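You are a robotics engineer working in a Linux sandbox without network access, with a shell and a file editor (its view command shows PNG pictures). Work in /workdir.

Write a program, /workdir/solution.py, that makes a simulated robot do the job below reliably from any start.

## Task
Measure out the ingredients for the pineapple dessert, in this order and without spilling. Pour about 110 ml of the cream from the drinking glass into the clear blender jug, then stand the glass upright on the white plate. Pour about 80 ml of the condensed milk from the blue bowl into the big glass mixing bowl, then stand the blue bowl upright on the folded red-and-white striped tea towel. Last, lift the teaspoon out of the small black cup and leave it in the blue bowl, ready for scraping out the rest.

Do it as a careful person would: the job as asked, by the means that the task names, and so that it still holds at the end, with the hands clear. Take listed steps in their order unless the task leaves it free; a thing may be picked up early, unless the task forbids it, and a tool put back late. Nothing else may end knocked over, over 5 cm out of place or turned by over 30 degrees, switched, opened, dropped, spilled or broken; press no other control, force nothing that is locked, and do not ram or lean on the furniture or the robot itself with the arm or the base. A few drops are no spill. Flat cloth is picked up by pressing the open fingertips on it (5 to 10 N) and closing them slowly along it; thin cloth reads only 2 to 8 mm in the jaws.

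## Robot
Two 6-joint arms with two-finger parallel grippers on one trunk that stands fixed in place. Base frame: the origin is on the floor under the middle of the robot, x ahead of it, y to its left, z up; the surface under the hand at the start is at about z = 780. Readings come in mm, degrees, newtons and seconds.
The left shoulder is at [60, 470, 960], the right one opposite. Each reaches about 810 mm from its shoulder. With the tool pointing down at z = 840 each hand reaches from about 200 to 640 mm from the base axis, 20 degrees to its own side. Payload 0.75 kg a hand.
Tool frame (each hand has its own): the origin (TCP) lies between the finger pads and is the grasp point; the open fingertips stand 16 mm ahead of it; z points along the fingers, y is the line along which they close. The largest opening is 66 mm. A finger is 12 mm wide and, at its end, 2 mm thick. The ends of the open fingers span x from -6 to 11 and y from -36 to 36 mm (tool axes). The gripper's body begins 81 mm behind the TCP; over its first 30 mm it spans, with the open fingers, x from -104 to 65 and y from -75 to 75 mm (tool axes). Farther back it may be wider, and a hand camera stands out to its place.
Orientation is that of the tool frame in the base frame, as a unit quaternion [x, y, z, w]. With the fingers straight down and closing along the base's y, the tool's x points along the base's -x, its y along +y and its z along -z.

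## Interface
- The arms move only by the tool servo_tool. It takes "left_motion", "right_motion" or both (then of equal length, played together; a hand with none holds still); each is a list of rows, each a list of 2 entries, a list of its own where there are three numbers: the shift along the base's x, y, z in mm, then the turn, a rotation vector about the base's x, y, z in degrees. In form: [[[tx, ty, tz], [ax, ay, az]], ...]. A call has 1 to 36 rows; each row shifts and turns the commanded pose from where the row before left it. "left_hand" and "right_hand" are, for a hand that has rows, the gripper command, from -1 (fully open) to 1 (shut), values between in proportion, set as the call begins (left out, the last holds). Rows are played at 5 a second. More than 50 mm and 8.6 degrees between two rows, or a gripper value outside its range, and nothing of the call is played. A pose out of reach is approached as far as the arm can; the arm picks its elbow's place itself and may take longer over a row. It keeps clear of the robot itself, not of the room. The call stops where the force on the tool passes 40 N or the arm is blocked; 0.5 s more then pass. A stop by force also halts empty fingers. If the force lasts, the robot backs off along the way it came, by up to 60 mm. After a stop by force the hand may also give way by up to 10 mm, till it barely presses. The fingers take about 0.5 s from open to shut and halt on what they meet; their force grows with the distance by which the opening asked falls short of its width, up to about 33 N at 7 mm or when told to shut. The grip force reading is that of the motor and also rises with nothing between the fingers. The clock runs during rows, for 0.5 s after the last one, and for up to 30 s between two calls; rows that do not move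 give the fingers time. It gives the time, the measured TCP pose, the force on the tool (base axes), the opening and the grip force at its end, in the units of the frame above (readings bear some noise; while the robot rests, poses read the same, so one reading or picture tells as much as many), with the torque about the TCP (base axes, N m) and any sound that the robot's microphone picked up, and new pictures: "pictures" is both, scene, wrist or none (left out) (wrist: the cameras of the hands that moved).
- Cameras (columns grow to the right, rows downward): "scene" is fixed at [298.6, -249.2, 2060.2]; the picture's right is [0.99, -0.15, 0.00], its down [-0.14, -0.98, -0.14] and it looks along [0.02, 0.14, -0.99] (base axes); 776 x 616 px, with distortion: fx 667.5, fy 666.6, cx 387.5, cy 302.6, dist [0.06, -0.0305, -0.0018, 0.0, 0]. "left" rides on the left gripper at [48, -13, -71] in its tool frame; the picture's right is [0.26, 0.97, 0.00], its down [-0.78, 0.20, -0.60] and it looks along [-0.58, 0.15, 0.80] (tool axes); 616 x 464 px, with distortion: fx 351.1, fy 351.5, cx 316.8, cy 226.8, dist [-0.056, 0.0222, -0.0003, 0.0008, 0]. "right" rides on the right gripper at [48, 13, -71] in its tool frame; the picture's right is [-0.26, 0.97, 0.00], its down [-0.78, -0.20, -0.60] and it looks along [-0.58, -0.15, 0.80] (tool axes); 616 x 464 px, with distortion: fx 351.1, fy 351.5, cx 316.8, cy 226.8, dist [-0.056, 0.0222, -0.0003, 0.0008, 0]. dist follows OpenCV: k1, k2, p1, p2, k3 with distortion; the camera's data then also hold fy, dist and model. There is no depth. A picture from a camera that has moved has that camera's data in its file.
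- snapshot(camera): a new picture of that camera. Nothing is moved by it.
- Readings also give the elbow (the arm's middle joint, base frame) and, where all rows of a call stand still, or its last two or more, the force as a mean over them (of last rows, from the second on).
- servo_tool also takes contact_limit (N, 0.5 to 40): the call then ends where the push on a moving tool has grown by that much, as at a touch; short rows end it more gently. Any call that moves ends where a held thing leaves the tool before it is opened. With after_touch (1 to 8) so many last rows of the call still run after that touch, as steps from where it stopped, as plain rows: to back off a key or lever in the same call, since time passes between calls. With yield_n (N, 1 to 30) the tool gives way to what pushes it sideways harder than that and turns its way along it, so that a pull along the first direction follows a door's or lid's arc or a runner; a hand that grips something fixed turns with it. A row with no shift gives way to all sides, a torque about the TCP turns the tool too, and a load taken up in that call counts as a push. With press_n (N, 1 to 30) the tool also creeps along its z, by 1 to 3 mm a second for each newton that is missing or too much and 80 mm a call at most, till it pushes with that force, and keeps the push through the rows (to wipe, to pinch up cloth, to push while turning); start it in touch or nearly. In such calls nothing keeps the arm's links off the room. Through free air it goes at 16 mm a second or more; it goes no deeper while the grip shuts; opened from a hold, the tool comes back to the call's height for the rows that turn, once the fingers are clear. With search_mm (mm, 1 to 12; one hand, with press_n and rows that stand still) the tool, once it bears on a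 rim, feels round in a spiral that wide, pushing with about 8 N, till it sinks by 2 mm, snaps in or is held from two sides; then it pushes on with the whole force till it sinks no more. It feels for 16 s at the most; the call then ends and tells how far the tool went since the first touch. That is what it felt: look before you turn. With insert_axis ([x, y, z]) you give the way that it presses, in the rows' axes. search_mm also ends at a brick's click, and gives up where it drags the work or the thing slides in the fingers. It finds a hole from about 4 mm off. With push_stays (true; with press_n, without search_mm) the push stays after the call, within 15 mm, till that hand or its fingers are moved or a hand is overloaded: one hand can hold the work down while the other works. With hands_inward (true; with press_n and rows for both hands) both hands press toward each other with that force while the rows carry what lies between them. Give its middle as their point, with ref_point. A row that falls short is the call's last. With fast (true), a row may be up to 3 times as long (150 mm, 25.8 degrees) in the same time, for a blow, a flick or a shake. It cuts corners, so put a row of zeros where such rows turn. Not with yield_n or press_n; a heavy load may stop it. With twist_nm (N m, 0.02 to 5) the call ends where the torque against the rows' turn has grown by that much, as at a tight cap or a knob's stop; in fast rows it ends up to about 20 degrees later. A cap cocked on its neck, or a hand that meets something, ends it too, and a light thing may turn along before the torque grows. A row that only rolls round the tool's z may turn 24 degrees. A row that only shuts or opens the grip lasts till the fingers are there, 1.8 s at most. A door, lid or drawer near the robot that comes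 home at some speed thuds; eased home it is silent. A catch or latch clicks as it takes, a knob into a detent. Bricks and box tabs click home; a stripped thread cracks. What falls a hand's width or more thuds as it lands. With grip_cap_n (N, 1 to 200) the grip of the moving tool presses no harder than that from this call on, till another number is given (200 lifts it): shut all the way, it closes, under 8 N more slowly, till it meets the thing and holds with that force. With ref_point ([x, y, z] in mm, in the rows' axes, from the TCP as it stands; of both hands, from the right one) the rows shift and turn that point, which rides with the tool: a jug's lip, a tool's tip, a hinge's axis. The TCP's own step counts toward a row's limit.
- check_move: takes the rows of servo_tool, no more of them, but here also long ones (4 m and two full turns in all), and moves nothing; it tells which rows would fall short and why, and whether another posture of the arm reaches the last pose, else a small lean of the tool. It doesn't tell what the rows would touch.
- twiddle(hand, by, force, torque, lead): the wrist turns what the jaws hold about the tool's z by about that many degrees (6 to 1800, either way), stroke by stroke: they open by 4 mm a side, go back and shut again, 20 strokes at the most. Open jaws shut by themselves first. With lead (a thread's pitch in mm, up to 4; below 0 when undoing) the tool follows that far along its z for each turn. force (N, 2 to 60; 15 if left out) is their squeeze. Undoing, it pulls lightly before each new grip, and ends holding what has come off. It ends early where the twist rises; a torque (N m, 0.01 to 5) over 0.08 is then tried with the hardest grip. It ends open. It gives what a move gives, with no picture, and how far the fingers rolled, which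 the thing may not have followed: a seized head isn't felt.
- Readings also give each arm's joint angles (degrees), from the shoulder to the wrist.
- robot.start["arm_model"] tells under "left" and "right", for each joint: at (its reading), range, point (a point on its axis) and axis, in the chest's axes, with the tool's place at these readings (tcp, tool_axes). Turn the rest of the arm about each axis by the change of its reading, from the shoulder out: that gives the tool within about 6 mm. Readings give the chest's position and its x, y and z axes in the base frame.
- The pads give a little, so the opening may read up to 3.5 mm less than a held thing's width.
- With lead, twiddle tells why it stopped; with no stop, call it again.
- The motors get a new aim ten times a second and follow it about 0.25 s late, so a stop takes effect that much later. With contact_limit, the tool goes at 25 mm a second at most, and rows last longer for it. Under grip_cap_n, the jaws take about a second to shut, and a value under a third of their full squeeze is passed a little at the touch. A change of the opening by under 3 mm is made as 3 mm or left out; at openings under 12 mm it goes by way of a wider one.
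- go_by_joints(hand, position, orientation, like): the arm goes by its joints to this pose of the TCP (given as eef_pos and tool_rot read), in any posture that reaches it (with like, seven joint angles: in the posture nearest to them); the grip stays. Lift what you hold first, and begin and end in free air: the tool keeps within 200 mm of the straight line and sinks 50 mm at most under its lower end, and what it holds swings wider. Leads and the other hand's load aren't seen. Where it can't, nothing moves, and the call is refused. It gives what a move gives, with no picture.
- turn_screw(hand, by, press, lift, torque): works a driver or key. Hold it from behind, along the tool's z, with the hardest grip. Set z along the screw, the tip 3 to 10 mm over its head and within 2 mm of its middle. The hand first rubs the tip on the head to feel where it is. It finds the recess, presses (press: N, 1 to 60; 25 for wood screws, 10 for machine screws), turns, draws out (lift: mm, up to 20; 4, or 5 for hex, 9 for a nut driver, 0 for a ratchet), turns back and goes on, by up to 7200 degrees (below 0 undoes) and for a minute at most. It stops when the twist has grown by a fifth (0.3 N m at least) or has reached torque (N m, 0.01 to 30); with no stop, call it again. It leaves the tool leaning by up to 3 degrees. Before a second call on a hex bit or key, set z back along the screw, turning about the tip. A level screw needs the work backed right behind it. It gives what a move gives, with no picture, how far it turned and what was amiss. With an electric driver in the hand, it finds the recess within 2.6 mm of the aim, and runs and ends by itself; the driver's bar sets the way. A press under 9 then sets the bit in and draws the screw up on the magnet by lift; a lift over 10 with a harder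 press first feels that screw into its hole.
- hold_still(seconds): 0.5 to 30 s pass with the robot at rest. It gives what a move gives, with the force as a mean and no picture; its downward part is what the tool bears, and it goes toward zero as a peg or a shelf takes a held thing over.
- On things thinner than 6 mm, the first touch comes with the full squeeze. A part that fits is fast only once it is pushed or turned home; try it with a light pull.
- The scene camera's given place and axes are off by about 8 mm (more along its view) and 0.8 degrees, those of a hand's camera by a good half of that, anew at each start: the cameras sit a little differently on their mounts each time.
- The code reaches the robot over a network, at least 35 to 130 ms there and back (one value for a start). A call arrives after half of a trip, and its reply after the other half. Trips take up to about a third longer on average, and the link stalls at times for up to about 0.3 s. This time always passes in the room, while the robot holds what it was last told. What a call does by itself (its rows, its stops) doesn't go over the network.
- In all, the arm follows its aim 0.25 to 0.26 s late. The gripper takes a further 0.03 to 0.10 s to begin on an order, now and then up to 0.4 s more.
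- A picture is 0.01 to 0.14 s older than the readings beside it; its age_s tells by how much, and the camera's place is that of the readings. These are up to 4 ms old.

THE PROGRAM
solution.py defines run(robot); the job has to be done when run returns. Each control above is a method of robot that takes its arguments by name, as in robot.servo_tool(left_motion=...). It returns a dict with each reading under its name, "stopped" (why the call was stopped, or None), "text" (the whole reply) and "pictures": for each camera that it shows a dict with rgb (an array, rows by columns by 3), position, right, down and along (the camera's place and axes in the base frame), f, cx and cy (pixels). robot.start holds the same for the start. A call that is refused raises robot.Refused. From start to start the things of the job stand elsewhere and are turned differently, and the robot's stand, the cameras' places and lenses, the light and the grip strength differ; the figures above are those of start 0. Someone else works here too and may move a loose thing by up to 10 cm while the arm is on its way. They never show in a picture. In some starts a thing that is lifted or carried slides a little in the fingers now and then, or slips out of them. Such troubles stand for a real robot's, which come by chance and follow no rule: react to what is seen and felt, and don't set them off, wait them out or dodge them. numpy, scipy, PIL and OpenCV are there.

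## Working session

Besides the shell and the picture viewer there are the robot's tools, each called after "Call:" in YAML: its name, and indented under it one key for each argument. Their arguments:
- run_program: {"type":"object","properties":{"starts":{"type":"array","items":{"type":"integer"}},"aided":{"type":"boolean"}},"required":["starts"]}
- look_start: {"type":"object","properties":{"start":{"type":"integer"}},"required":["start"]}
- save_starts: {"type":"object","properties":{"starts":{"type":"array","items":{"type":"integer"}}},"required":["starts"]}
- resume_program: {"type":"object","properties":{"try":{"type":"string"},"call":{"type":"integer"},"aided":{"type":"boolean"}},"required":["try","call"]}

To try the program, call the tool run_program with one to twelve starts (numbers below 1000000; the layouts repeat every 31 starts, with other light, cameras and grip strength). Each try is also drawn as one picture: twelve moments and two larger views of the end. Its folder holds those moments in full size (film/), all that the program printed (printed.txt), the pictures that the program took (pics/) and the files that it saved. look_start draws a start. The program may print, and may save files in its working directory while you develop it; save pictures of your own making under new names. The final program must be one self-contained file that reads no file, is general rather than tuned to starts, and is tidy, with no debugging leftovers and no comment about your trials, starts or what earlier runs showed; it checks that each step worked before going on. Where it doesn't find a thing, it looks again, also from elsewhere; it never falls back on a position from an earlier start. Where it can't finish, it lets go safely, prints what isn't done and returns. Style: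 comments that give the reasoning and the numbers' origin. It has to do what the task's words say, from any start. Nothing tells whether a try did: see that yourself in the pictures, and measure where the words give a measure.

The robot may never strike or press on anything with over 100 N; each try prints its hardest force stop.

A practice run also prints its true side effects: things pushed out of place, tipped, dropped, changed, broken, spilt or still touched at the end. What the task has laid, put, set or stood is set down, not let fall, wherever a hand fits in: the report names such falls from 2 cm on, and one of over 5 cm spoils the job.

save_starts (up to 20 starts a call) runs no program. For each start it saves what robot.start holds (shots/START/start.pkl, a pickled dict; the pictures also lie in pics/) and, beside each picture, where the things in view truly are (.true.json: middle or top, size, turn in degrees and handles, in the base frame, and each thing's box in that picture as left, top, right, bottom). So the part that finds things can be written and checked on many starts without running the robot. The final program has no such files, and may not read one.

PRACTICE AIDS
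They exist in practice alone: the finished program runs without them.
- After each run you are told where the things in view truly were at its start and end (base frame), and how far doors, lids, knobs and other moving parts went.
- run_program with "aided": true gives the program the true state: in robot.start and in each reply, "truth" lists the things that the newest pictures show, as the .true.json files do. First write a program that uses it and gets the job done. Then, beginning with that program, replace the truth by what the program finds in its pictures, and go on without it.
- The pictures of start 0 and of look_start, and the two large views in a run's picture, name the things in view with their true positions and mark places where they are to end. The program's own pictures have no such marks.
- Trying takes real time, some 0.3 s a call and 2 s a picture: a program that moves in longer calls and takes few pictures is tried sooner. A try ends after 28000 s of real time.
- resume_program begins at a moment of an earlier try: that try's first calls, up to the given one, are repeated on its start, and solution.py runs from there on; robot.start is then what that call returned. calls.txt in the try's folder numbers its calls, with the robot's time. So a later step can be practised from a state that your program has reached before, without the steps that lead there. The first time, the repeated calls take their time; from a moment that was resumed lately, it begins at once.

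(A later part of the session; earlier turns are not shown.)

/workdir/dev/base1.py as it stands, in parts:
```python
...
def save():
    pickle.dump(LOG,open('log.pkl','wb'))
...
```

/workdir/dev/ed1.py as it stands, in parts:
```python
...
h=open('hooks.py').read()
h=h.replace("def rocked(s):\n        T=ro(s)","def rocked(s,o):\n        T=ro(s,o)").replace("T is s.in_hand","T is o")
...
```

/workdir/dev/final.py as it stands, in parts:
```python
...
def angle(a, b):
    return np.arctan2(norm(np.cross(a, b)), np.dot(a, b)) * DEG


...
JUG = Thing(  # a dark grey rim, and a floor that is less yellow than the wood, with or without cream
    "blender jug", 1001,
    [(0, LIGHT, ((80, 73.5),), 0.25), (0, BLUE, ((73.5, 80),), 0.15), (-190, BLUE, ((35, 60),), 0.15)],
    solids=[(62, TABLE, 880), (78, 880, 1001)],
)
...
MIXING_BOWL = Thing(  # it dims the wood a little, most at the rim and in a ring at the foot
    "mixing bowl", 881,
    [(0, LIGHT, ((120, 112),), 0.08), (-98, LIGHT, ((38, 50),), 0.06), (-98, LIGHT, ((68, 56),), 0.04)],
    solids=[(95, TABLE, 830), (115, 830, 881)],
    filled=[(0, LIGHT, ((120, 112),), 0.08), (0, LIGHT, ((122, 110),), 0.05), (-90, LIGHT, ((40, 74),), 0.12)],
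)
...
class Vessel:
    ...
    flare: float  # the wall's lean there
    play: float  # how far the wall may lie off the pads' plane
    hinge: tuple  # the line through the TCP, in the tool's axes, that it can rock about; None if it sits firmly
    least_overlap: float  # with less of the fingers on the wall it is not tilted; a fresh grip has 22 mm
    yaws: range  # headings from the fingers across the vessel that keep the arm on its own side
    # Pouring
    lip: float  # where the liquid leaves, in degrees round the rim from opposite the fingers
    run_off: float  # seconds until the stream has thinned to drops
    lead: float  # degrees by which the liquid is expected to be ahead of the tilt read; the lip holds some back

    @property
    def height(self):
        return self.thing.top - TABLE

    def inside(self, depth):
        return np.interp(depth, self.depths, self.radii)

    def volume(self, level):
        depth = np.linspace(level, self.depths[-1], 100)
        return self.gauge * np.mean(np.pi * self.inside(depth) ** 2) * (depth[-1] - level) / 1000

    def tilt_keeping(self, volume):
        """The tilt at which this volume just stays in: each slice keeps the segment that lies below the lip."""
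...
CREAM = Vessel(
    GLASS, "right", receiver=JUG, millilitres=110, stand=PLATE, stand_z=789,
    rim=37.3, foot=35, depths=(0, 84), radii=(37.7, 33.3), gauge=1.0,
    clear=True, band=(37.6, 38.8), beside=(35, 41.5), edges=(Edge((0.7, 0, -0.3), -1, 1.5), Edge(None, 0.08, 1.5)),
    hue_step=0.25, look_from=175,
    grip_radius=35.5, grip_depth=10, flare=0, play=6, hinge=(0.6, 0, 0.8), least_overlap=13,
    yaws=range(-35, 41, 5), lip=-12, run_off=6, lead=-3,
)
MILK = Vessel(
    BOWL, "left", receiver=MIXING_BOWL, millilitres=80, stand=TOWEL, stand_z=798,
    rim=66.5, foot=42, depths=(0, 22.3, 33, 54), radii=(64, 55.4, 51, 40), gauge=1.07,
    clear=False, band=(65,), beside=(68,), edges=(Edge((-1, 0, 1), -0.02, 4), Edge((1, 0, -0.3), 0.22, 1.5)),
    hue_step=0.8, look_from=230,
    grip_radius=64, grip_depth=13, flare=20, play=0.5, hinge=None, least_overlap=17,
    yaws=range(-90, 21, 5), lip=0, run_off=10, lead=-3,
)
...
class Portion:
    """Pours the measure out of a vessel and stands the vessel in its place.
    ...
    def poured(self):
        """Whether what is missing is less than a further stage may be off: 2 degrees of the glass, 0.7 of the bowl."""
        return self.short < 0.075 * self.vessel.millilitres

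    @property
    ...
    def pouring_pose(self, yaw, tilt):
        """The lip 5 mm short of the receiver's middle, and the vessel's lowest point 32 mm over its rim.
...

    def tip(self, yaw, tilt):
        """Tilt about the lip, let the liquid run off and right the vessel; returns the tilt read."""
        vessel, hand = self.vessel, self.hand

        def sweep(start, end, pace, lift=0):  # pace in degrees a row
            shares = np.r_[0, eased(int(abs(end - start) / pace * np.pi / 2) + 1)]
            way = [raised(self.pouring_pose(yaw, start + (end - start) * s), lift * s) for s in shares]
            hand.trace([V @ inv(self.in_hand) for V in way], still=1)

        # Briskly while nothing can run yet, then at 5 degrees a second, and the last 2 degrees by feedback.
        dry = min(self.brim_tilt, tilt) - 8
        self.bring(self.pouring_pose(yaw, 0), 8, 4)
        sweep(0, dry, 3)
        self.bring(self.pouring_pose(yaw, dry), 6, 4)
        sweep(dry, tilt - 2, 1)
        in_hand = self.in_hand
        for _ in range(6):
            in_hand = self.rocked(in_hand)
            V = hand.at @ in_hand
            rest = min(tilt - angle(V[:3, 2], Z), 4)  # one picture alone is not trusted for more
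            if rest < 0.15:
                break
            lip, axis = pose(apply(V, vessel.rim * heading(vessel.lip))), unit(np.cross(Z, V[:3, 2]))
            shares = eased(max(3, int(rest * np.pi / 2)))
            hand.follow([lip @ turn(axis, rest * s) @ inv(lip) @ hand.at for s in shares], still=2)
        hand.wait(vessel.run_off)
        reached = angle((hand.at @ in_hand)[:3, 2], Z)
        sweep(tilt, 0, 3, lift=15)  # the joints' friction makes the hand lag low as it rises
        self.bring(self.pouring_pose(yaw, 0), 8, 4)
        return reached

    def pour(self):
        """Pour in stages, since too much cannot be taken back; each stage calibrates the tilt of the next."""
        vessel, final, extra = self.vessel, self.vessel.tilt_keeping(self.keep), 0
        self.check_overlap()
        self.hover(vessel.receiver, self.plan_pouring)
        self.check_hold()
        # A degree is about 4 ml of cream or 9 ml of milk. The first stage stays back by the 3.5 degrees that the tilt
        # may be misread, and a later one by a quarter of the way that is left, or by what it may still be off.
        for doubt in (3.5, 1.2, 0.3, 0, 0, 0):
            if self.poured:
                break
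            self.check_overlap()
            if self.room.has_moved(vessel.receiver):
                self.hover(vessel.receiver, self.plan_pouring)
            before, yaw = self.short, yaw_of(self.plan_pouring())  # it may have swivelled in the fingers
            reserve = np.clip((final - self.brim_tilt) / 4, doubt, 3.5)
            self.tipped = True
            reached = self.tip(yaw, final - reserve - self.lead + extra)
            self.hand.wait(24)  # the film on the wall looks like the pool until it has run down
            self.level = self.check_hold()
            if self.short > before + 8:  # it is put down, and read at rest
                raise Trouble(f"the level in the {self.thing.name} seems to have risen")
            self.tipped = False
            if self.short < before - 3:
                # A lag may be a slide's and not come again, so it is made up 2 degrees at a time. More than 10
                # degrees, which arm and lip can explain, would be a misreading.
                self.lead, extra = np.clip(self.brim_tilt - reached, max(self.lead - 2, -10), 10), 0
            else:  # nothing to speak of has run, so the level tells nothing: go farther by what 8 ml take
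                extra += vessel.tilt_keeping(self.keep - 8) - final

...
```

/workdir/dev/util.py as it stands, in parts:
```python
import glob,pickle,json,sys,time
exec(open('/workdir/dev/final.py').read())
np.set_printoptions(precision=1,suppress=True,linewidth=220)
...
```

```bash
cd /workdir/dev; python - <<'E'
s=open('final.py').read()
def rep(a,b):
    global s
    assert s.count(a)==1,(s.count(a),a)
    s=s.replace(a,b)
rep('''    lead: float  # degrees by which the liquid is expected to be ahead of the tilt read; the lip holds some back
''','''    lead: float  # degrees by which the liquid is expected to be ahead of the tilt read; the lip holds some back
    least_stage: float  # ml by which a further stage may be off: 2.5 degrees of the glass's tilt, 0.7 of the bowl's
''')
rep("lip=-12, run_off=6, lead=-3,","lip=-12, run_off=6, lead=-3, least_stage=10.5,")
rep("lip=0, run_off=10, lead=-3,","lip=0, run_off=10, lead=-3, least_stage=6,")
rep('''        """Whether what is missing is less than a further stage may be off: 2 degrees of the glass, 0.7 of the bowl."""
        return self.short < 0.075 * self.vessel.millilitres
''','''        """Whether so little is missing that a further stage would hardly come nearer to the measure."""
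        return self.short < self.vessel.least_stage
''')
rep('''    def tip(self, yaw, tilt):
        """Tilt about the lip, let the liquid run off and right the vessel; returns the tilt read."""
''','''    def tip(self, yaw, tilt, hung):
        """Tilt about the lip, let the liquid run off and right the vessel.

        Returns the tilt read and the vessel's pose in the tool frame there; hung is that of the stage before, if any.
        """
''')
rep('''            rest = min(tilt - angle(V[:3, 2], Z), 4)  # one picture alone is not trusted for more
''','''            rest = min(tilt - angle(V[:3, 2], Z), 4)  # one picture alone is not trusted for more
            if vessel.hinge and hung is not None:  # lighter now, it hardly rocks farther back than it did then
                rest = min(rest, tilt + 1.5 - angle((hand.at @ hung)[:3, 2], Z))
''')
rep("        return reached\n","        return reached, in_hand\n")
rep("vessel, final, extra = self.vessel, self.vessel.tilt_keeping(self.keep), 0\n","vessel, final, extra, hung = self.vessel, self.vessel.tilt_keeping(self.keep), 0, None\n")
rep("reached = self.tip(yaw, final - reserve - self.lead + extra)","reached, hung = self.tip(yaw, final - reserve - self.lead + extra, hung)")
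open('final.py','w').write(s)
E
awk 'length>120' final.py; python -m pyflakes final.py 2>&1 | head; python -m py_compile final.py && diff old/final_v7.py final.py; grep -n "\.tip(" final.py
python - <<'E'
from util import *
# dry run of pour() against a perfect stand-in hand
class H:
    side='right'; width=3; held=None
    def __init__(s): s.at=np.eye(4); s.most=0
    def go(s,T): s.at=T; s.most=max(s.most,angle((T@P.in_hand)[:3,2],Z))
    def trace(s,p,**k): s.go(p[-1])
    def follow(s,p,**k): s.go(p[-1])
    def arrive(s,T,*a): s.go(T)
    def wait(s,t): pass
class R:
    places={JUG:np.array([450,-200,JUG.top]),MIXING_BOWL:np.array([450,200,MIXING_BOWL.top])}
    def has_moved(s,t): return False
for v in (CREAM,MILK):
    r=R(); h=H(); r.hands={v.side:h}; P=Portion(r,v); P.level=45 if v is CREAM else 25; P.keep=v.volume(P.level)-v.millilitres
    L=np.linspace(0,v.depths[-1]-1,300); vols=np.array([v.volume(l) for l in L]); tl=np.array([v.tilt_keeping(x) for x in vols])
    P.hover=lambda *a:None; P.plan_pouring=lambda:P.pouring_pose(0,0); P.rocked=lambda o:o
    def ch():
        l=max(P.level,np.interp(h.most-4,tl,L)); print(v.thing.name,'tilt %.1f'%h.most,'short %.1f'%(v.volume(l)-P.keep)); return l
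    P.check_hold=ch
    P.pour()
E
```

```text
python3.13: No module named pyflakes
524a525
>     least_stage: float  # ml by which a further stage may be off: 2.5 degrees of the glass's tilt, 0.7 of the bowl's
575c576
<     yaws=range(-35, 41, 5), lip=-12, run_off=6, lead=-3,
---
>     yaws=range(-35, 41, 5), lip=-12, run_off=6, lead=-3, least_stage=10.5,
583c584
<     yaws=range(-90, 21, 5), lip=0, run_off=10, lead=-3,
---
>     yaws=range(-90, 21, 5), lip=0, run_off=10, lead=-3, least_stage=6,
1152,1153c1153,1154
<         """Whether what is missing is less than a further stage may be off: 2 degrees of the glass, 0.7 of the bowl."""
<         return self.short < 0.075 * self.vessel.millilitres
---
>         """Whether so little is missing that a further stage would hardly come nearer to the measure."""
>         return self.short < self.vessel.least_stage
1368,1369c1369,1373
<     def tip(self, yaw, tilt):
<         """Tilt about the lip, let the liquid run off and right the vessel; returns the tilt read."""
---
>     def tip(self, yaw, tilt, hung):
>         """Tilt about the lip, let the liquid run off and right the vessel.
> 
>         Returns the tilt read and the vessel's pose in the tool frame there; hung is that of the stage before, if any.
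>         """
1387a1392,1393
>             if vessel.hinge and hung is not None:  # lighter now, it hardly rocks farther back than it did then
>                 rest = min(rest, tilt + 1.5 - angle((hand.at @ hung)[:3, 2], Z))
1397c1403
<         return reached
---
>         return reached, in_hand
1401c1407
<         vessel, final, extra = self.vessel, self.vessel.tilt_keeping(self.keep), 0
---
>         vessel, final, extra, hung = self.vessel, self.vessel.tilt_keeping(self.keep), 0, None
1416c1422
<             reached = self.tip(yaw, final - reserve - self.lead + extra)
---
>             reached, hung = self.tip(yaw, final - reserve - self.lead + extra, hung)
1422:            reached, hung = self.tip(yaw, final - reserve - self.lead + extra, hung)
drinking glass tilt 0.0 short 110.0
drinking glass tilt 72.4 short 17.8
drinking glass tilt 75.7 short 4.5
blue bowl tilt 0.0 short 80.0
blue bowl tilt 30.1 short 45.2
blue bowl tilt 33.4 short 11.3
blue bowl tilt 34.3 short 2.8
```

```bash
cd /workdir; cp dev/final.py solution.py; cp dev/final.py dev/old/final_v8.py; md5sum solution.py
```

```text
7517081a281ac2e8f9d4cd2d389f7fdf  solution.py
```

Call:
run_program:
  starts: [131,132,133,134,135,136,137,138,139,140]
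  aided: false

```text
start 131: the program ran to its end; ended at 765 s after 292 calls; force stops 0; side effects: none; picture: runs/041_start131/film.png
truly, at the start (base frame, mm): drinking glass middle [589.0, -256.0, 826.0], turned 60.0 degrees; blender jug middle [430.0, -60.0, 891.0], turned -90.0 degrees; side plate middle [331.0, -314.0, 790.0], turned -82.0 degrees; blue bowl middle [460.0, 110.0, 811.0], turned -90.0 degrees; glass mixing bowl middle [524.0, 308.0, 830.0], turned 1.0 degrees; folded tea towel middle [290.0, 100.0, 788.0], turned -90.0 degrees; teaspoon middle [592.0, 124.0, 834.0], turned -75.0 degrees; filler cap middle [320.0, 700.0, 801.0], turned -90.0 degrees; blender lid middle [320.0, 700.0, 792.0], turned -90.0 degrees
truly, at the end (base frame, mm): drinking glass middle [333.0, -311.0, 832.0], turned 97.0 degrees; blender jug middle [430.0, -60.0, 891.0], turned -90.0 degrees; side plate middle [331.0, -314.0, 790.0], turned -82.0 degrees; blue bowl middle [283.0, 99.0, 827.0], turned -98.0 degrees; glass mixing bowl middle [524.0, 308.0, 830.0], turned 1.0 degrees; folded tea towel middle [290.0, 100.0, 788.0], turned -90.0 degrees; teaspoon middle [291.0, 134.0, 842.0], turned -104.0 degrees; whisk middle [610.0, 635.0, 807.0], turned 2.0 degrees
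truly, parts that move: blender speed dial turns from 0 (shut) to 135 (open) degrees: 0 at the start, 0 to 0 on the way, 0 at the end; jug safety pin slides from 0 (shut) to 5 (open) mm: -0 at the start, -0 to -0 on the way, -0 at the end; pulse button slides from 0 (shut) to 3 (open) mm: -0 at the start, -0 to -0 on the way, -0 at the end
Poured 112 ml from the drinking glass.
Poured 83 ml from the blue bowl.
Done.

start 132: the program ran to its end; ended at 1066 s after 388 calls; force stops 0; side effects: none; picture: runs/041_start132/film.png
truly, at the start (base frame, mm): drinking glass middle [512.0, -357.0, 826.0], turned 7.0 degrees; blender jug middle [430.0, -110.0, 891.0], turned -90.0 degrees; side plate middle [297.0, -461.0, 790.0], turned 4.0 degrees; blue bowl middle [460.0, 60.0, 811.0], turned -90.0 degrees; glass mixing bowl middle [460.0, 260.0, 830.0], turned -90.0 degrees; folded tea towel middle [290.0, 50.0, 788.0], turned -90.0 degrees; teaspoon middle [592.0, 74.0, 834.0], turned -75.0 degrees; filler cap middle [320.0, 650.0, 801.0], turned -90.0 degrees; blender lid middle [320.0, 650.0, 792.0], turned -90.0 degrees
truly, at the end (base frame, mm): drinking glass middle [300.0, -454.0, 832.0], turned 39.0 degrees; blender jug middle [430.0, -110.0, 891.0], turned -90.0 degrees; side plate middle [297.0, -461.0, 790.0], turned 4.0 degrees; blue bowl middle [305.0, 54.0, 827.0], turned -112.0 degrees; glass mixing bowl middle [460.0, 260.0, 830.0], turned -90.0 degrees; folded tea towel middle [290.0, 50.0, 788.0], turned -90.0 degrees; teaspoon middle [299.0, 94.0, 844.0], turned -82.0 degrees; filler cap middle [320.0, 650.0, 801.0], turned -90.0 degrees; blender lid middle [320.0, 650.0, 792.0], turned -90.0 degrees; kitchen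 scale tare button middle [504.0, 665.0, 799.0], slid to -0.0 (shut 0.0, open 2.0); whisk middle [610.0, 585.0, 807.0], turned 2.0 degrees; kitchen scale middle [590.0, 720.0, 789.0], turned -90.0 degrees
truly, parts that move: kitchen scale tare button slides from 0 (shut) to 2 (open) mm: -0 at the start, -0 to -0 on the way, -0 at the end; blender speed dial turns from 0 (shut) to 135 (open) degrees: 0 at the start, 0 to 0 on the way, 0 at the end; jug safety pin slides from 0 (shut) to 5 (open) mm: -0 at the start, -0 to -0 on the way, -0 at the end; pulse button slides from 0 (shut) to 3 (open) mm: -0 at the start, -0 to -0 on the way, -0 at the end
Trying again: the load slipped out of the right hand.
Poured 101 ml from the drinking glass.
Trying again: the blue bowl has slid too far out of the fingers.
Poured 81 ml from the blue bowl.
Done.

start 133: the program ran to its end; ended at 606 s after 238 calls; force stops 0; side effects: none; picture: runs/041_start133/film.png
truly, at the start (base frame, mm): drinking glass middle [534.0, -393.0, 826.0], turned 110.0 degrees; blender jug middle [430.0, -110.0, 891.0], turned -90.0 degrees; side plate middle [302.0, -396.0, 790.0], turned -123.0 degrees; blue bowl middle [460.0, 60.0, 811.0], turned -90.0 degrees; glass mixing bowl middle [490.0, 277.0, 830.0], turned -90.0 degrees; folded tea towel middle [290.0, 50.0, 788.0], turned -90.0 degrees; teaspoon middle [592.0, 74.0, 834.0], turned -75.0 degrees; filler cap middle [320.0, 650.0, 801.0], turned -90.0 degrees; blender lid middle [320.0, 650.0, 792.0], turned -90.0 degrees
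truly, at the end (base frame, mm): drinking glass middle [304.0, -398.0, 832.0], turned 136.0 degrees; blender jug middle [430.0, -110.0, 891.0], turned -90.0 degrees; side plate middle [302.0, -396.0, 790.0], turned -123.0 degrees; blue bowl middle [298.0, 42.0, 827.0], turned -94.0 degrees; glass mixing bowl middle [490.0, 277.0, 830.0], turned -90.0 degrees; folded tea towel middle [290.0, 50.0, 788.0], turned -90.0 degrees; teaspoon middle [331.0, 60.0, 842.0], turned -149.0 degrees; blender lid middle [320.0, 650.0, 792.0], turned -90.0 degrees
truly, parts that move: kitchen scale tare button slides from 0 (shut) to 2 (open) mm: -0 at the start, -0 to -0 on the way, -0 at the end; blender speed dial turns from 0 (shut) to 135 (open) degrees: 0 at the start, 0 to 0 on the way, 0 at the end; jug safety pin slides from 0 (shut) to 5 (open) mm: -0 at the start, -0 to -0 on the way, -0 at the end; pulse button slides from 0 (shut) to 3 (open) mm: -0 at the start, -0 to -0 on the way, -0 at the end
Poured 111 ml from the drinking glass.
Poured 75 ml from the blue bowl.
Done.

start 134: the program ran to its end; ended at 820 s after 293 calls; force stops 0; side effects: none; picture: runs/041_start134/film.png
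truly, at the start (base frame, mm): drinking glass middle [607.0, -330.0, 826.0], turned -32.0 degrees; blender jug middle [430.0, -60.0, 891.0], turned -90.0 degrees; side plate middle [370.0, -393.0, 790.0], turned 41.0 degrees; blue bowl middle [460.0, 110.0, 811.0], turned -90.0 degrees; glass mixing bowl middle [460.0, 310.0, 830.0], turned -90.0 degrees; folded tea towel middle [290.0, 100.0, 788.0], turned -90.0 degrees; teaspoon middle [592.0, 124.0, 834.0], turned -75.0 degrees; filler cap middle [320.0, 700.0, 801.0], turned -90.0 degrees; blender lid middle [320.0, 700.0, 792.0], turned -90.0 degrees
truly, at the end (base frame, mm): drinking glass middle [373.0, -392.0, 832.0], turned 7.0 degrees; blender jug middle [430.0, -60.0, 891.0], turned -90.0 degrees; side plate middle [370.0, -393.0, 790.0], turned 41.0 degrees; blue bowl middle [286.0, 99.0, 827.0], turned -93.0 degrees; glass mixing bowl middle [460.0, 310.0, 830.0], turned -90.0 degrees; folded tea towel middle [290.0, 100.0, 788.0], turned -90.0 degrees; teaspoon middle [313.0, 121.0, 842.0], turned -140.0 degrees; filler cap middle [320.0, 700.0, 801.0], turned -90.0 degrees; blender lid middle [320.0, 700.0, 792.0], turned -90.0 degrees; kitchen scale tare button middle [504.0, 715.0, 799.0], slid to -0.0 (shut 0.0, open 2.0); whisk middle [610.0, 635.0, 807.0], turned 2.0 degrees
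truly, parts that move: kitchen scale tare button slides from 0 (shut) to 2 (open) mm: -0 at the start, -0 to -0 on the way, -0 at the end; blender speed dial turns from 0 (shut) to 135 (open) degrees: 0 at the start, 0 to 0 on the way, 0 at the end; pulse button slides from 0 (shut) to 3 (open) mm: -0 at the start, -0 to -0 on the way, -0 at the end
Poured 108 ml from the drinking glass.
Poured 76 ml from the blue bowl.
Done.

start 135: the program ran to its end; ended at 956 s after 343 calls; force stops 0; side effects: none; picture: runs/041_start135/film.png
truly, at the start (base frame, mm): drinking glass middle [519.0, -373.0, 826.0], turned 107.0 degrees; blender jug middle [430.0, -60.0, 891.0], turned -90.0 degrees; side plate middle [298.0, -387.0, 790.0], turned -12.0 degrees; blue bowl middle [460.0, 110.0, 811.0], turned -90.0 degrees; glass mixing bowl middle [424.0, 342.0, 830.0], turned 89.0 degrees; folded tea towel middle [290.0, 100.0, 788.0], turned -90.0 degrees; teaspoon middle [592.0, 124.0, 834.0], turned -75.0 degrees; filler cap middle [320.0, 700.0, 801.0], turned -90.0 degrees; blender lid middle [320.0, 700.0, 792.0], turned -90.0 degrees
truly, at the end (base frame, mm): drinking glass middle [299.0, -385.0, 832.0], turned 143.0 degrees; blender jug middle [430.0, -60.0, 891.0], turned -90.0 degrees; side plate middle [298.0, -387.0, 790.0], turned -12.0 degrees; blue bowl middle [295.0, 98.0, 827.0], turned -94.0 degrees; glass mixing bowl middle [424.0, 342.0, 830.0], turned 89.0 degrees; folded tea towel middle [290.0, 100.0, 788.0], turned -90.0 degrees; teaspoon middle [311.0, 135.0, 843.0], turned -121.0 degrees; filler cap middle [320.0, 700.0, 801.0], turned -90.0 degrees; blender lid middle [320.0, 700.0, 792.0], turned -90.0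 degrees; kitchen scale tare button middle [504.0, 715.0, 799.0], slid to -0.0 (shut 0.0, open 2.0); whisk middle [610.0, 635.0, 807.0], turned 2.0 degrees
truly, parts that move: kitchen scale tare button slides from 0 (shut) to 2 (open) mm: -0 at the start, -0 to -0 on the way, -0 at the end; blender speed dial turns from 0 (shut) to 135 (open) degrees: 0 at the start, 0 to 0 on the way, 0 at the end; jug safety pin slides from 0 (shut) to 5 (open) mm: -0 at the start, -0 to -0 on the way, -0 at the end
Trying again: no free way to tilt the drinking glass.
Poured 108 ml from the drinking glass.
Poured 81 ml from the blue bowl.
Done.

start 136: the program ran to its end; ended at 641 s after 249 calls; force stops 0; side effects: none; picture: runs/041_start136/film.png
truly, at the start (base frame, mm): drinking glass middle [500.0, -315.0, 826.0], turned 57.0 degrees; blender jug middle [430.0, -60.0, 891.0], turned -90.0 degrees; side plate middle [305.0, -316.0, 790.0], turned -105.0 degrees; blue bowl middle [460.0, 110.0, 811.0], turned -90.0 degrees; glass mixing bowl middle [345.0, 349.0, 830.0], turned 93.0 degrees; folded tea towel middle [290.0, 100.0, 788.0], turned -90.0 degrees; teaspoon middle [592.0, 124.0, 834.0], turned -75.0 degrees
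truly, at the end (base frame, mm): drinking glass middle [308.0, -321.0, 832.0], turned 82.0 degrees; blender jug middle [430.0, -60.0, 891.0], turned -90.0 degrees; side plate middle [305.0, -316.0, 790.0], turned -105.0 degrees; blue bowl middle [297.0, 100.0, 827.0], turned -95.0 degrees; glass mixing bowl middle [345.0, 349.0, 830.0], turned 92.0 degrees; folded tea towel middle [290.0, 100.0, 788.0], turned -90.0 degrees; teaspoon middle [330.0, 120.0, 843.0], turned -149.0 degrees; filler cap middle [320.0, 700.0, 801.0], turned -90.0 degrees; blender lid middle [320.0, 700.0, 792.0], turned -90.0 degrees; whisk middle [610.0, 635.0, 807.0], turned 2.0 degrees
truly, parts that move: kitchen scale tare button slides from 0 (shut) to 2 (open) mm: -0 at the start, -0 to -0 on the way, -0 at the end; blender speed dial turns from 0 (shut) to 135 (open) degrees: 0 at the start, 0 to 0 on the way, 0 at the end; jug safety pin slides from 0 (shut) to 5 (open) mm: -0 at the start, -0 to -0 on the way, -0 at the end; pulse button slides from 0 (shut) to 3 (open) mm: -0 at the start, -0 to -0 on the way, -0 at the end
Poured 106 ml from the drinking glass.
Poured 92 ml from the blue bowl.
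Done.

start 137: the program ran to its end; ended at 754 s after 291 calls; force stops 0; side effects: none; picture: runs/041_start137/film.png
truly, at the start (base frame, mm): drinking glass middle [610.0, -291.0, 826.0], turned 12.0 degrees; blender jug middle [323.0, -98.0, 891.0], turned -177.0 degrees; side plate middle [365.0, -408.0, 790.0], turned -125.0 degrees; blue bowl middle [460.0, 110.0, 811.0], turned -90.0 degrees; glass mixing bowl middle [460.0, 310.0, 830.0], turned -90.0 degrees; folded tea towel middle [290.0, 100.0, 788.0], turned -90.0 degrees; teaspoon middle [592.0, 124.0, 834.0], turned -75.0 degrees; filler cap middle [320.0, 700.0, 801.0], turned -90.0 degrees; blender lid middle [320.0, 700.0, 792.0], turned -90.0 degrees
truly, at the end (base frame, mm): drinking glass middle [367.0, -405.0, 832.0], turned 41.0 degrees; blender jug middle [323.0, -98.0, 891.0], turned -177.0 degrees; side plate middle [365.0, -408.0, 790.0], turned -125.0 degrees; blue bowl middle [289.0, 96.0, 827.0], turned -109.0 degrees; glass mixing bowl middle [460.0, 310.0, 830.0], turned -90.0 degrees; folded tea towel middle [290.0, 100.0, 788.0], turned -90.0 degrees; teaspoon middle [328.0, 111.0, 844.0], turned -157.0 degrees; blender lid middle [320.0, 700.0, 792.0], turned -90.0 degrees; whisk middle [610.0, 635.0, 807.0], turned 2.0 degrees
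truly, parts that move: blender speed dial turns from 0 (shut) to 135 (open) degrees: 0 at the start, 0 to 0 on the way, 0 at the end; pulse button slides from 0 (shut) to 3 (open) mm: -0 at the start, -0 to -0 on the way, -0 at the end
Poured 112 ml from the drinking glass.
Poured 71 ml from the blue bowl.
Done.

start 138: the program ran to its end; ended at 794 s after 291 calls; force stops 0; side effects: none; picture: runs/041_start138/film.png
truly, at the start (base frame, mm): drinking glass middle [482.0, -363.0, 826.0], turned -76.0 degrees; blender jug middle [430.0, -110.0, 891.0], turned -90.0 degrees; side plate middle [306.0, -344.0, 790.0], turned 101.0 degrees; blue bowl middle [460.0, 60.0, 811.0], turned -90.0 degrees; glass mixing bowl middle [322.0, 315.0, 830.0], turned 86.0 degrees; folded tea towel middle [290.0, 50.0, 788.0], turned -90.0 degrees; teaspoon middle [592.0, 74.0, 834.0], turned -75.0 degrees; filler cap middle [320.0, 650.0, 801.0], turned -90.0 degrees; blender lid middle [320.0, 650.0, 792.0], turned -90.0 degrees
truly, at the end (base frame, mm): drinking glass middle [313.0, -344.0, 832.0], turned -42.0 degrees; blender jug middle [430.0, -110.0, 891.0], turned -90.0 degrees; side plate middle [306.0, -344.0, 790.0], turned 101.0 degrees; blue bowl middle [286.0, 51.0, 827.0], turned -95.0 degrees; glass mixing bowl middle [322.0, 315.0, 830.0], turned 86.0 degrees; folded tea towel middle [290.0, 50.0, 788.0], turned -90.0 degrees; teaspoon middle [321.0, 71.0, 843.0], turned -147.0 degrees; filler cap middle [320.0, 650.0, 801.0], turned -90.0 degrees; blender lid middle [320.0, 650.0, 792.0], turned -90.0 degrees; kitchen scale tare button middle [504.0, 665.0, 799.0], slid to -0.0 (shut 0.0, open 2.0); whisk middle [610.0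, 585.0, 807.0], turned 2.0 degrees; kitchen scale middle [590.0, 720.0, 789.0], turned -90.0 degrees
truly, parts that move: kitchen scale tare button slides from 0 (shut) to 2 (open) mm: -0 at the start, -0 to -0 on the way, -0 at the end; blender speed dial turns from 0 (shut) to 135 (open) degrees: 0 at the start, 0 to 0 on the way, 0 at the end; pulse button slides from 0 (shut) to 3 (open) mm: -0 at the start, -0 to -0 on the way, -0 at the end
Poured 103 ml from the drinking glass.
Poured 80 ml from the blue bowl.
Done.

start 139: the program ran to its end; ended at 767 s after 288 calls; force stops 0; side effects: none; picture: runs/041_start139/film.png
truly, at the start (base frame, mm): drinking glass middle [544.0, -359.0, 826.0], turned 37.0 degrees; blender jug middle [430.0, -60.0, 891.0], turned -90.0 degrees; side plate middle [308.0, -405.0, 790.0], turned -71.0 degrees; blue bowl middle [460.0, 110.0, 811.0], turned -90.0 degrees; glass mixing bowl middle [415.0, 332.0, 830.0], turned -179.0 degrees; folded tea towel middle [290.0, 100.0, 788.0], turned -90.0 degrees; teaspoon middle [592.0, 124.0, 834.0], turned -75.0 degrees; filler cap middle [320.0, 700.0, 801.0], turned -90.0 degrees; blender lid middle [320.0, 700.0, 792.0], turned -90.0 degrees
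truly, at the end (base frame, mm): drinking glass middle [308.0, -408.0, 832.0], turned 65.0 degrees; blender jug middle [430.0, -60.0, 891.0], turned -90.0 degrees; side plate middle [308.0, -405.0, 790.0], turned -71.0 degrees; blue bowl middle [284.0, 99.0, 827.0], turned -102.0 degrees; glass mixing bowl middle [415.0, 332.0, 830.0], turned -179.0 degrees; folded tea towel middle [290.0, 100.0, 788.0], turned -90.0 degrees; teaspoon middle [251.0, 102.0, 841.0], turned 18.0 degrees; filler cap middle [320.0, 700.0, 801.0], turned -90.0 degrees; blender lid middle [320.0, 700.0, 792.0], turned -90.0 degrees; whisk middle [610.0, 635.0, 807.0], turned 2.0 degrees
truly, parts that move: blender speed dial turns from 0 (shut) to 135 (open) degrees: 0 at the start, 0 to 0 on the way, 0 at the end; jug safety pin slides from 0 (shut) to 5 (open) mm: -0 at the start, -0 to -0 on the way, -0 at the end; pulse button slides from 0 (shut) to 3 (open) mm: -0 at the start, -0 to -0 on the way, -0 at the end
Poured 102 ml from the drinking glass.
Poured 78 ml from the blue bowl.
Trying again: the load slipped out of the left hand.
Done.

start 140: the program ran to its end; ended at 878 s after 313 calls; force stops 0; side effects: none; picture: runs/041_start140/film.png
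truly, at the start (base frame, mm): drinking glass middle [621.0, -324.0, 826.0], turned 146.0 degrees; blender jug middle [387.0, -109.0, 891.0], turned 168.0 degrees; side plate middle [356.0, -378.0, 790.0], turned -3.0 degrees; blue bowl middle [510.0, 110.0, 811.0], turned -90.0 degrees; glass mixing bowl middle [510.0, 310.0, 830.0], turned -90.0 degrees; folded tea towel middle [340.0, 100.0, 788.0], turned -90.0 degrees; teaspoon middle [642.0, 124.0, 834.0], turned -75.0 degrees; filler cap middle [370.0, 700.0, 801.0], turned -90.0 degrees; blender lid middle [370.0, 700.0, 792.0], turned -90.0 degrees
truly, at the end (base frame, mm): drinking glass middle [366.0, -377.0, 832.0], turned 179.0 degrees; blender jug middle [387.0, -109.0, 891.0], turned 168.0 degrees; side plate middle [356.0, -378.0, 790.0], turned -3.0 degrees; blue bowl middle [345.0, 97.0, 827.0], turned -58.0 degrees; glass mixing bowl middle [510.0, 310.0, 830.0], turned -90.0 degrees; folded tea towel middle [340.0, 100.0, 788.0], turned -90.0 degrees; teaspoon middle [349.0, 127.0, 840.0], turned -128.0 degrees
truly, parts that move: kitchen scale tare button slides from 0 (shut) to 2 (open) mm: -0 at the start, -0 to -0 on the way, -0 at the end; blender speed dial turns from 0 (shut) to 135 (open) degrees: 0 at the start, 0 to 0 on the way, 0 at the end; jug safety pin slides from 0 (shut) to 5 (open) mm: -0 at the start, -0 to -0 on the way, -0 at the end; pulse button slides from 0 (shut) to 3 (open) mm: -0 at the start, -0 to -0 on the way, -0 at the end
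Poured 105 ml from the drinking glass.
Poured 83 ml from the blue bowl.
Done.
```

```bash
cd /workdir; md5sum solution.py dev/final.py; ls -d runs/041_*; ls runs/041_start132 runs/041_start132/film; python -c "
from PIL import Image; import glob
for f in sorted(glob.glob('runs/041_start132/film/*'))+['runs/041_start132/film.png']: print(f, Image.open(f).size)"
```

```text
7517081a281ac2e8f9d4cd2d389f7fdf  solution.py
7517081a281ac2e8f9d4cd2d389f7fdf  dev/final.py
runs/041_start131
runs/041_start132
runs/041_start133
runs/041_start134
runs/041_start135
runs/041_start136
runs/041_start137
runs/041_start138
runs/041_start139
runs/041_start140
runs/041_start132:
calls.txt
film
film.png
pics
printed.txt
solution.py

runs/041_start132/film:
00_0s.png
01_43s.png
02_119s.png
03_196s.png
04_327s.png
05_439s.png
06_590s.png
07_728s.png
08_833s.png
09_907s.png
10_971s.png
11_1066s.png
runs/041_start132/film/00_0s.png (640, 400)
runs/041_start132/film/01_43s.png (640, 400)
runs/041_start132/film/02_119s.png (640, 400)
runs/041_start132/film/03_196s.png (640, 400)
runs/041_start132/film/04_327s.png (640, 400)
runs/041_start132/film/05_439s.png (640, 400)
runs/041_start132/film/06_590s.png (640, 400)
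runs/041_start132/film/07_728s.png (640, 400)
runs/041_start132/film/08_833s.png (640, 400)
runs/041_start132/film/09_907s.png (640, 400)
runs/041_start132/film/10_971s.png (640, 400)
runs/041_start132/film/11_1066s.png (640, 400)
runs/041_start132/film.png (1280, 1000)
```

View /workdir/runs/041_start132/film.png

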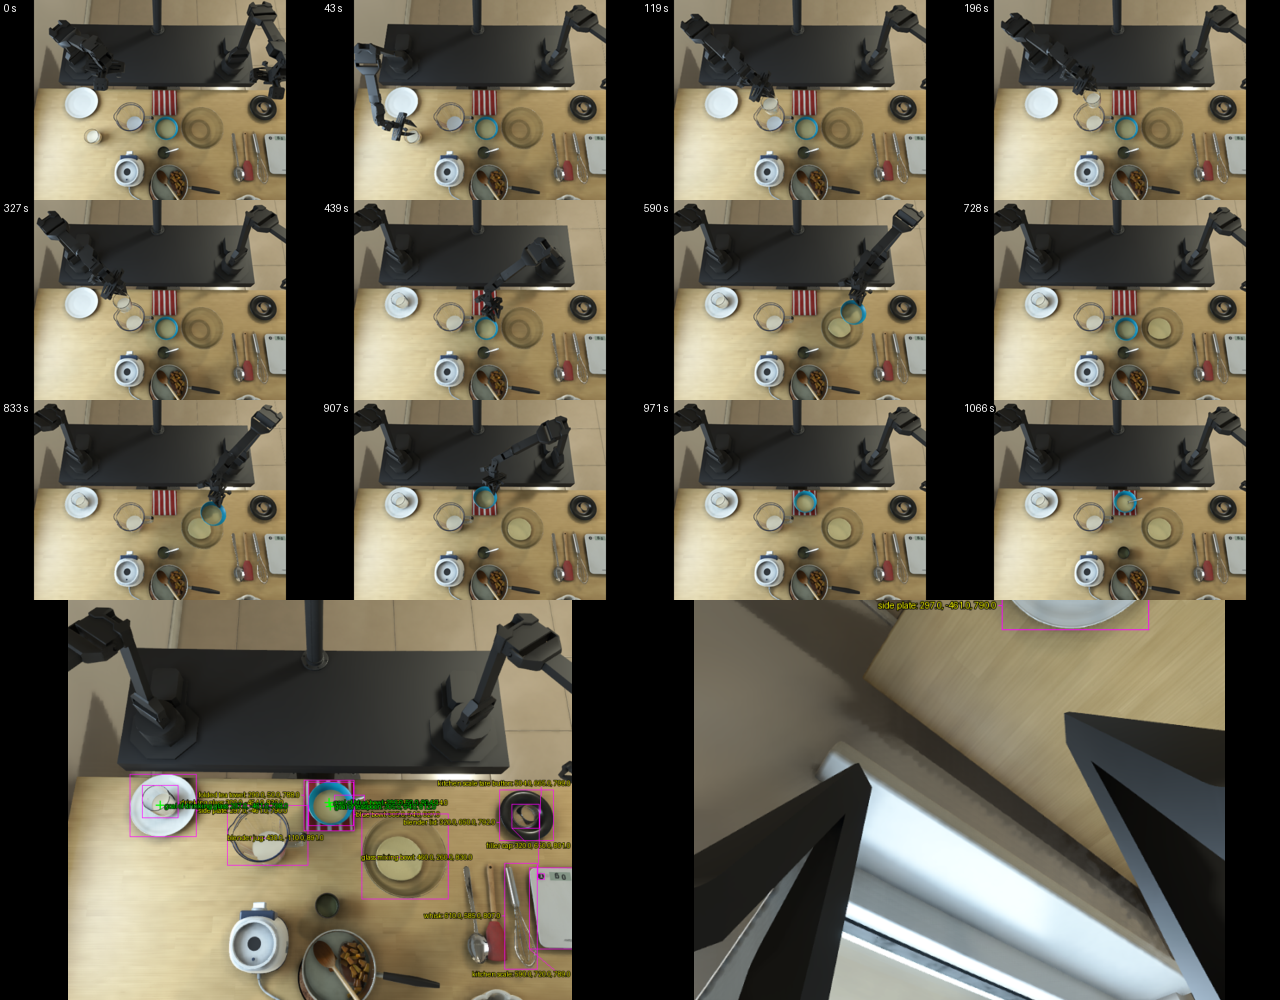

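```bash
cd /workdir; python - <<'E'
from PIL import Image, ImageDraw; import glob
ims=[]
for d in sorted(glob.glob('runs/041_*')):
    f=sorted(glob.glob(d+'/film/*'))[-1]
    im=Image.open(f).convert('RGB').crop((90,150,500,340)).resize((820,380),Image.LANCZOS)
    ImageDraw.Draw(im).text((6,6),d[-3:],fill=(255,255,0)); ims.append(im)
S=Image.new('RGB',(1640,1900))
for i,im in enumerate(ims): S.paste(im,(820*(i%2),380*(i//2)))
S.save('dev/ends041.png')
E
for s in 132 139; do echo == $s; grep -n -i "left the tool\|stopped" runs/041_start$s/calls.txt | cut -c1-260; done; sed -n 1,6p runs/041_start132/calls.txt | cut -c1-200; for d in runs/041_*; do cmp $d/solution.py solution.py; done
```

```text
== 132
== 139
1 3.9 s servo_tool
2 11.8 s servo_tool
3 13.3 s servo_tool
4 13.4 s snapshot
5 16.3 s snapshot
6 16.6 s snapshot
```

View /workdir/dev/ends041.png

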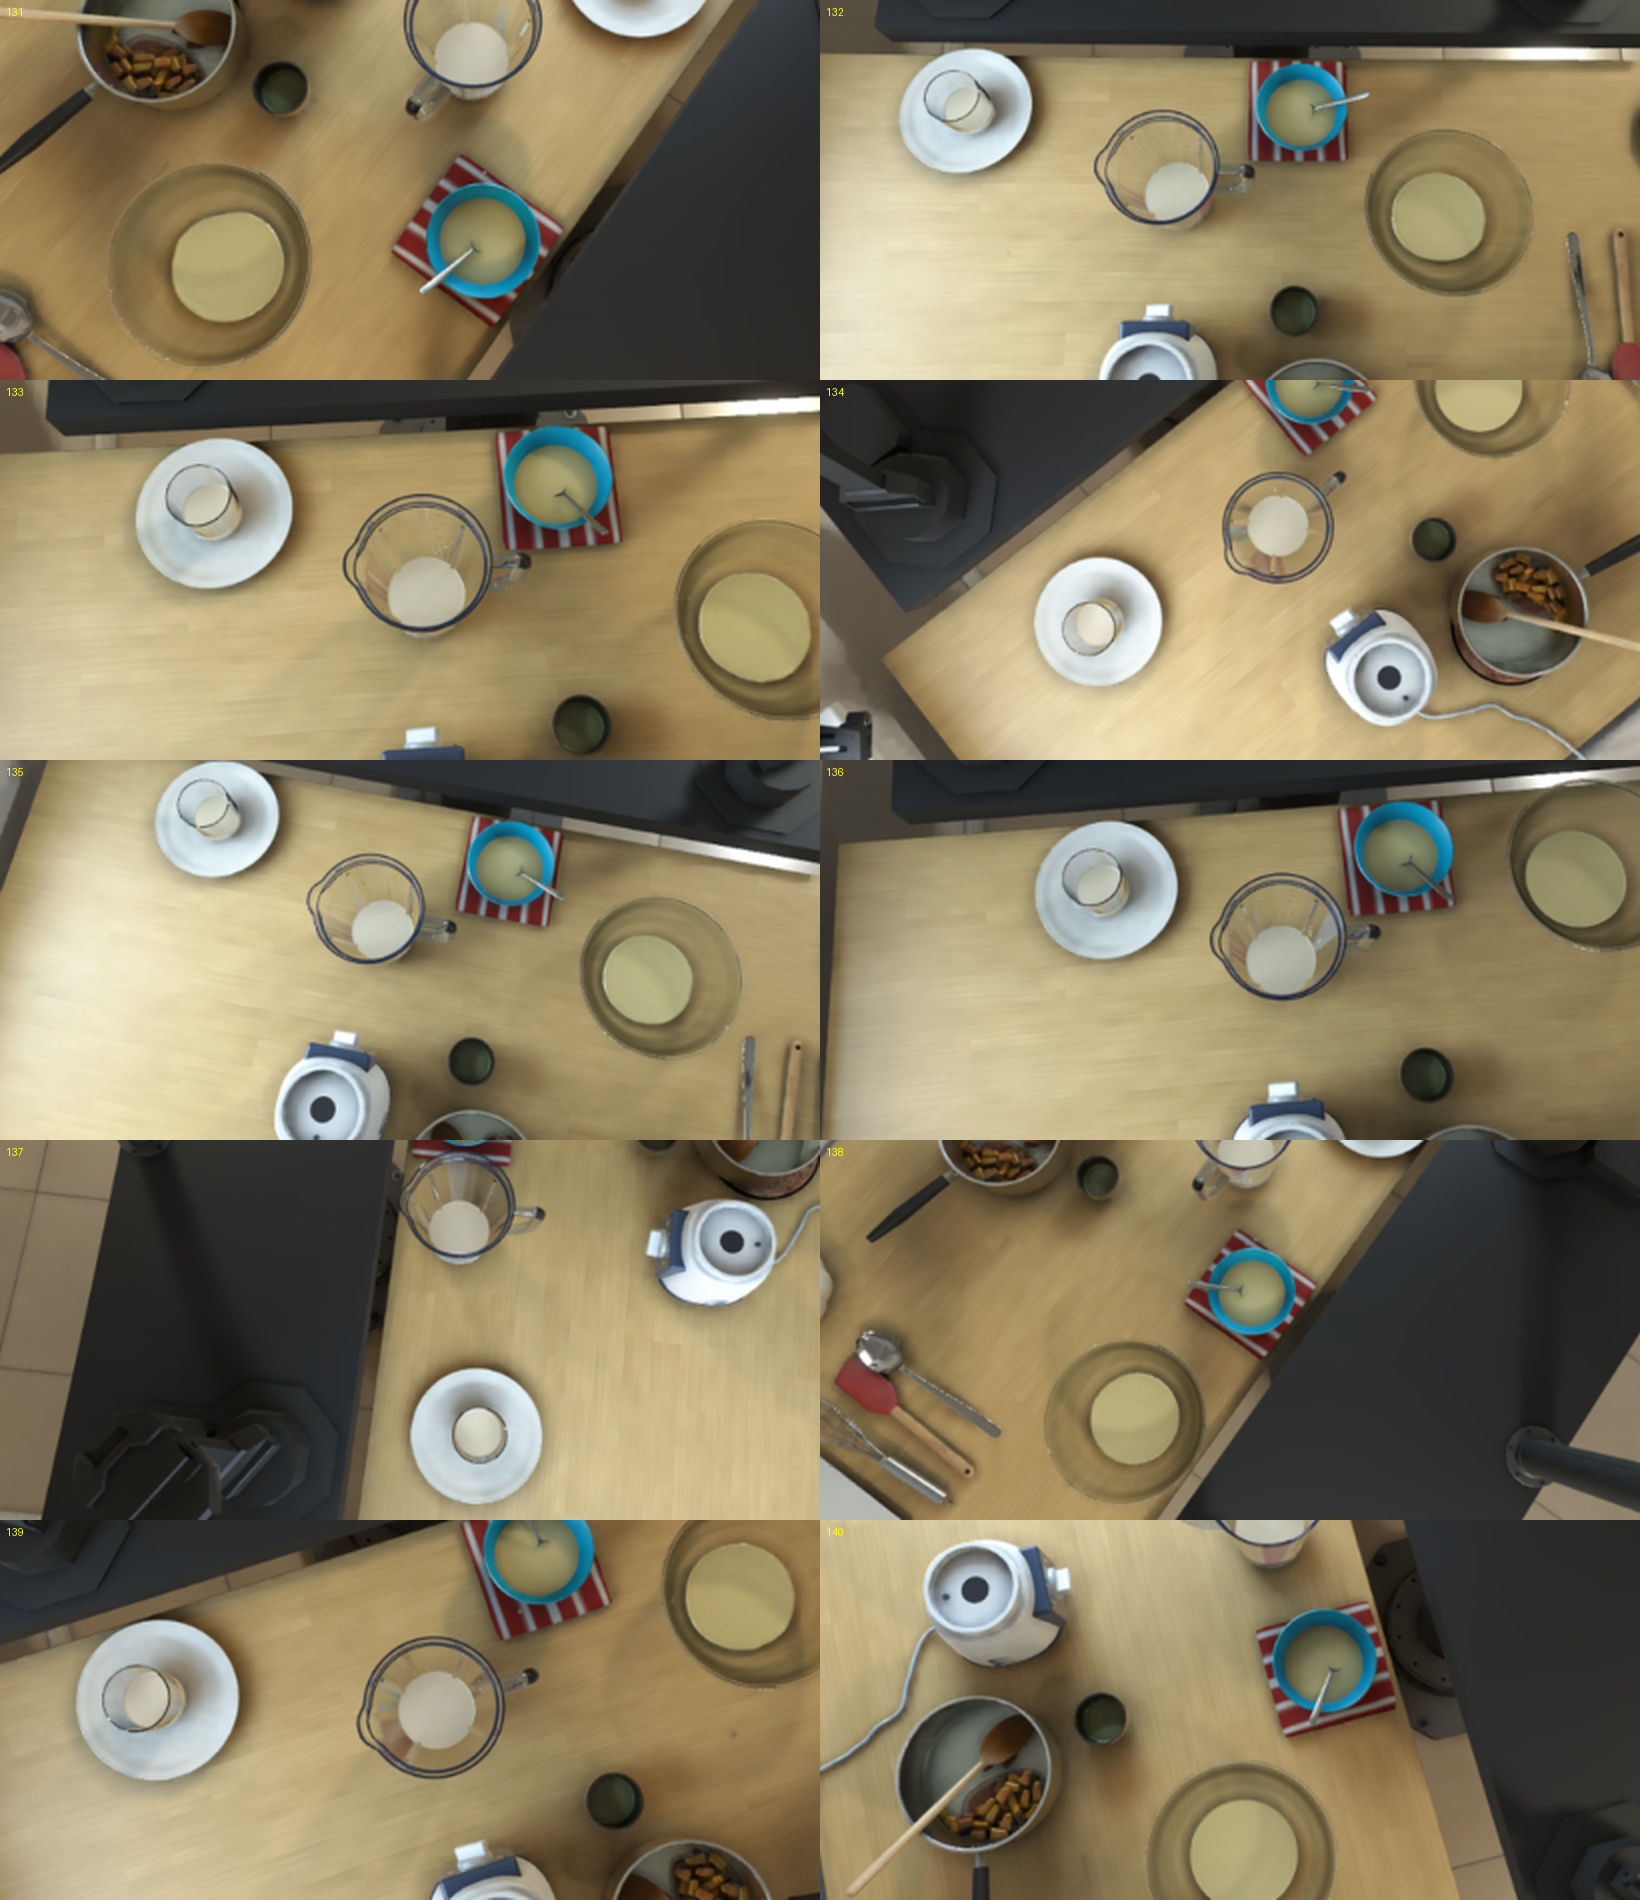

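```bash
cd /workdir; python - <<'E'
from PIL import Image, ImageDraw; import glob
ims=[]
for s in (131,134,137,138,139,140):
    f=sorted(glob.glob(f'runs/041_start{s}/film/*'))[-1]
    im=Image.open(f).convert('RGB').crop((60,0,580,400)).resize((780,600),Image.LANCZOS)
    ImageDraw.Draw(im).text((6,6),str(s),fill=(255,255,0)); ims.append(im)
S=Image.new('RGB',(1560,1800))
for i,im in enumerate(ims): S.paste(im,(780*(i%2),600*(i//2)))
S.save('dev/ends041b.png')
def sheet(fs,out,n=5):
    S=Image.new('RGB',(380*n,290*((len(fs)+n-1)//n)))
    for i,f in enumerate(fs):
        im=Image.open(f).convert('RGB').resize((380,290)); ImageDraw.Draw(im).text((4,4),f.split('/')[-1],fill=(255,255,0)); S.paste(im,(380*(i%n),290*(i//n)))
    S.save(out)
fs=sorted(glob.glob('runs/041_start132/pics/*.png')); sheet([f for f in fs if 28<=int(f.split('/')[-1][:3])<=90][:20],'dev/slip132.png')
fs=sorted(glob.glob('runs/041_start139/pics/*.png')); sheet(fs[-25:],'dev/slip139.png')
E
```

```text
(no output)
```

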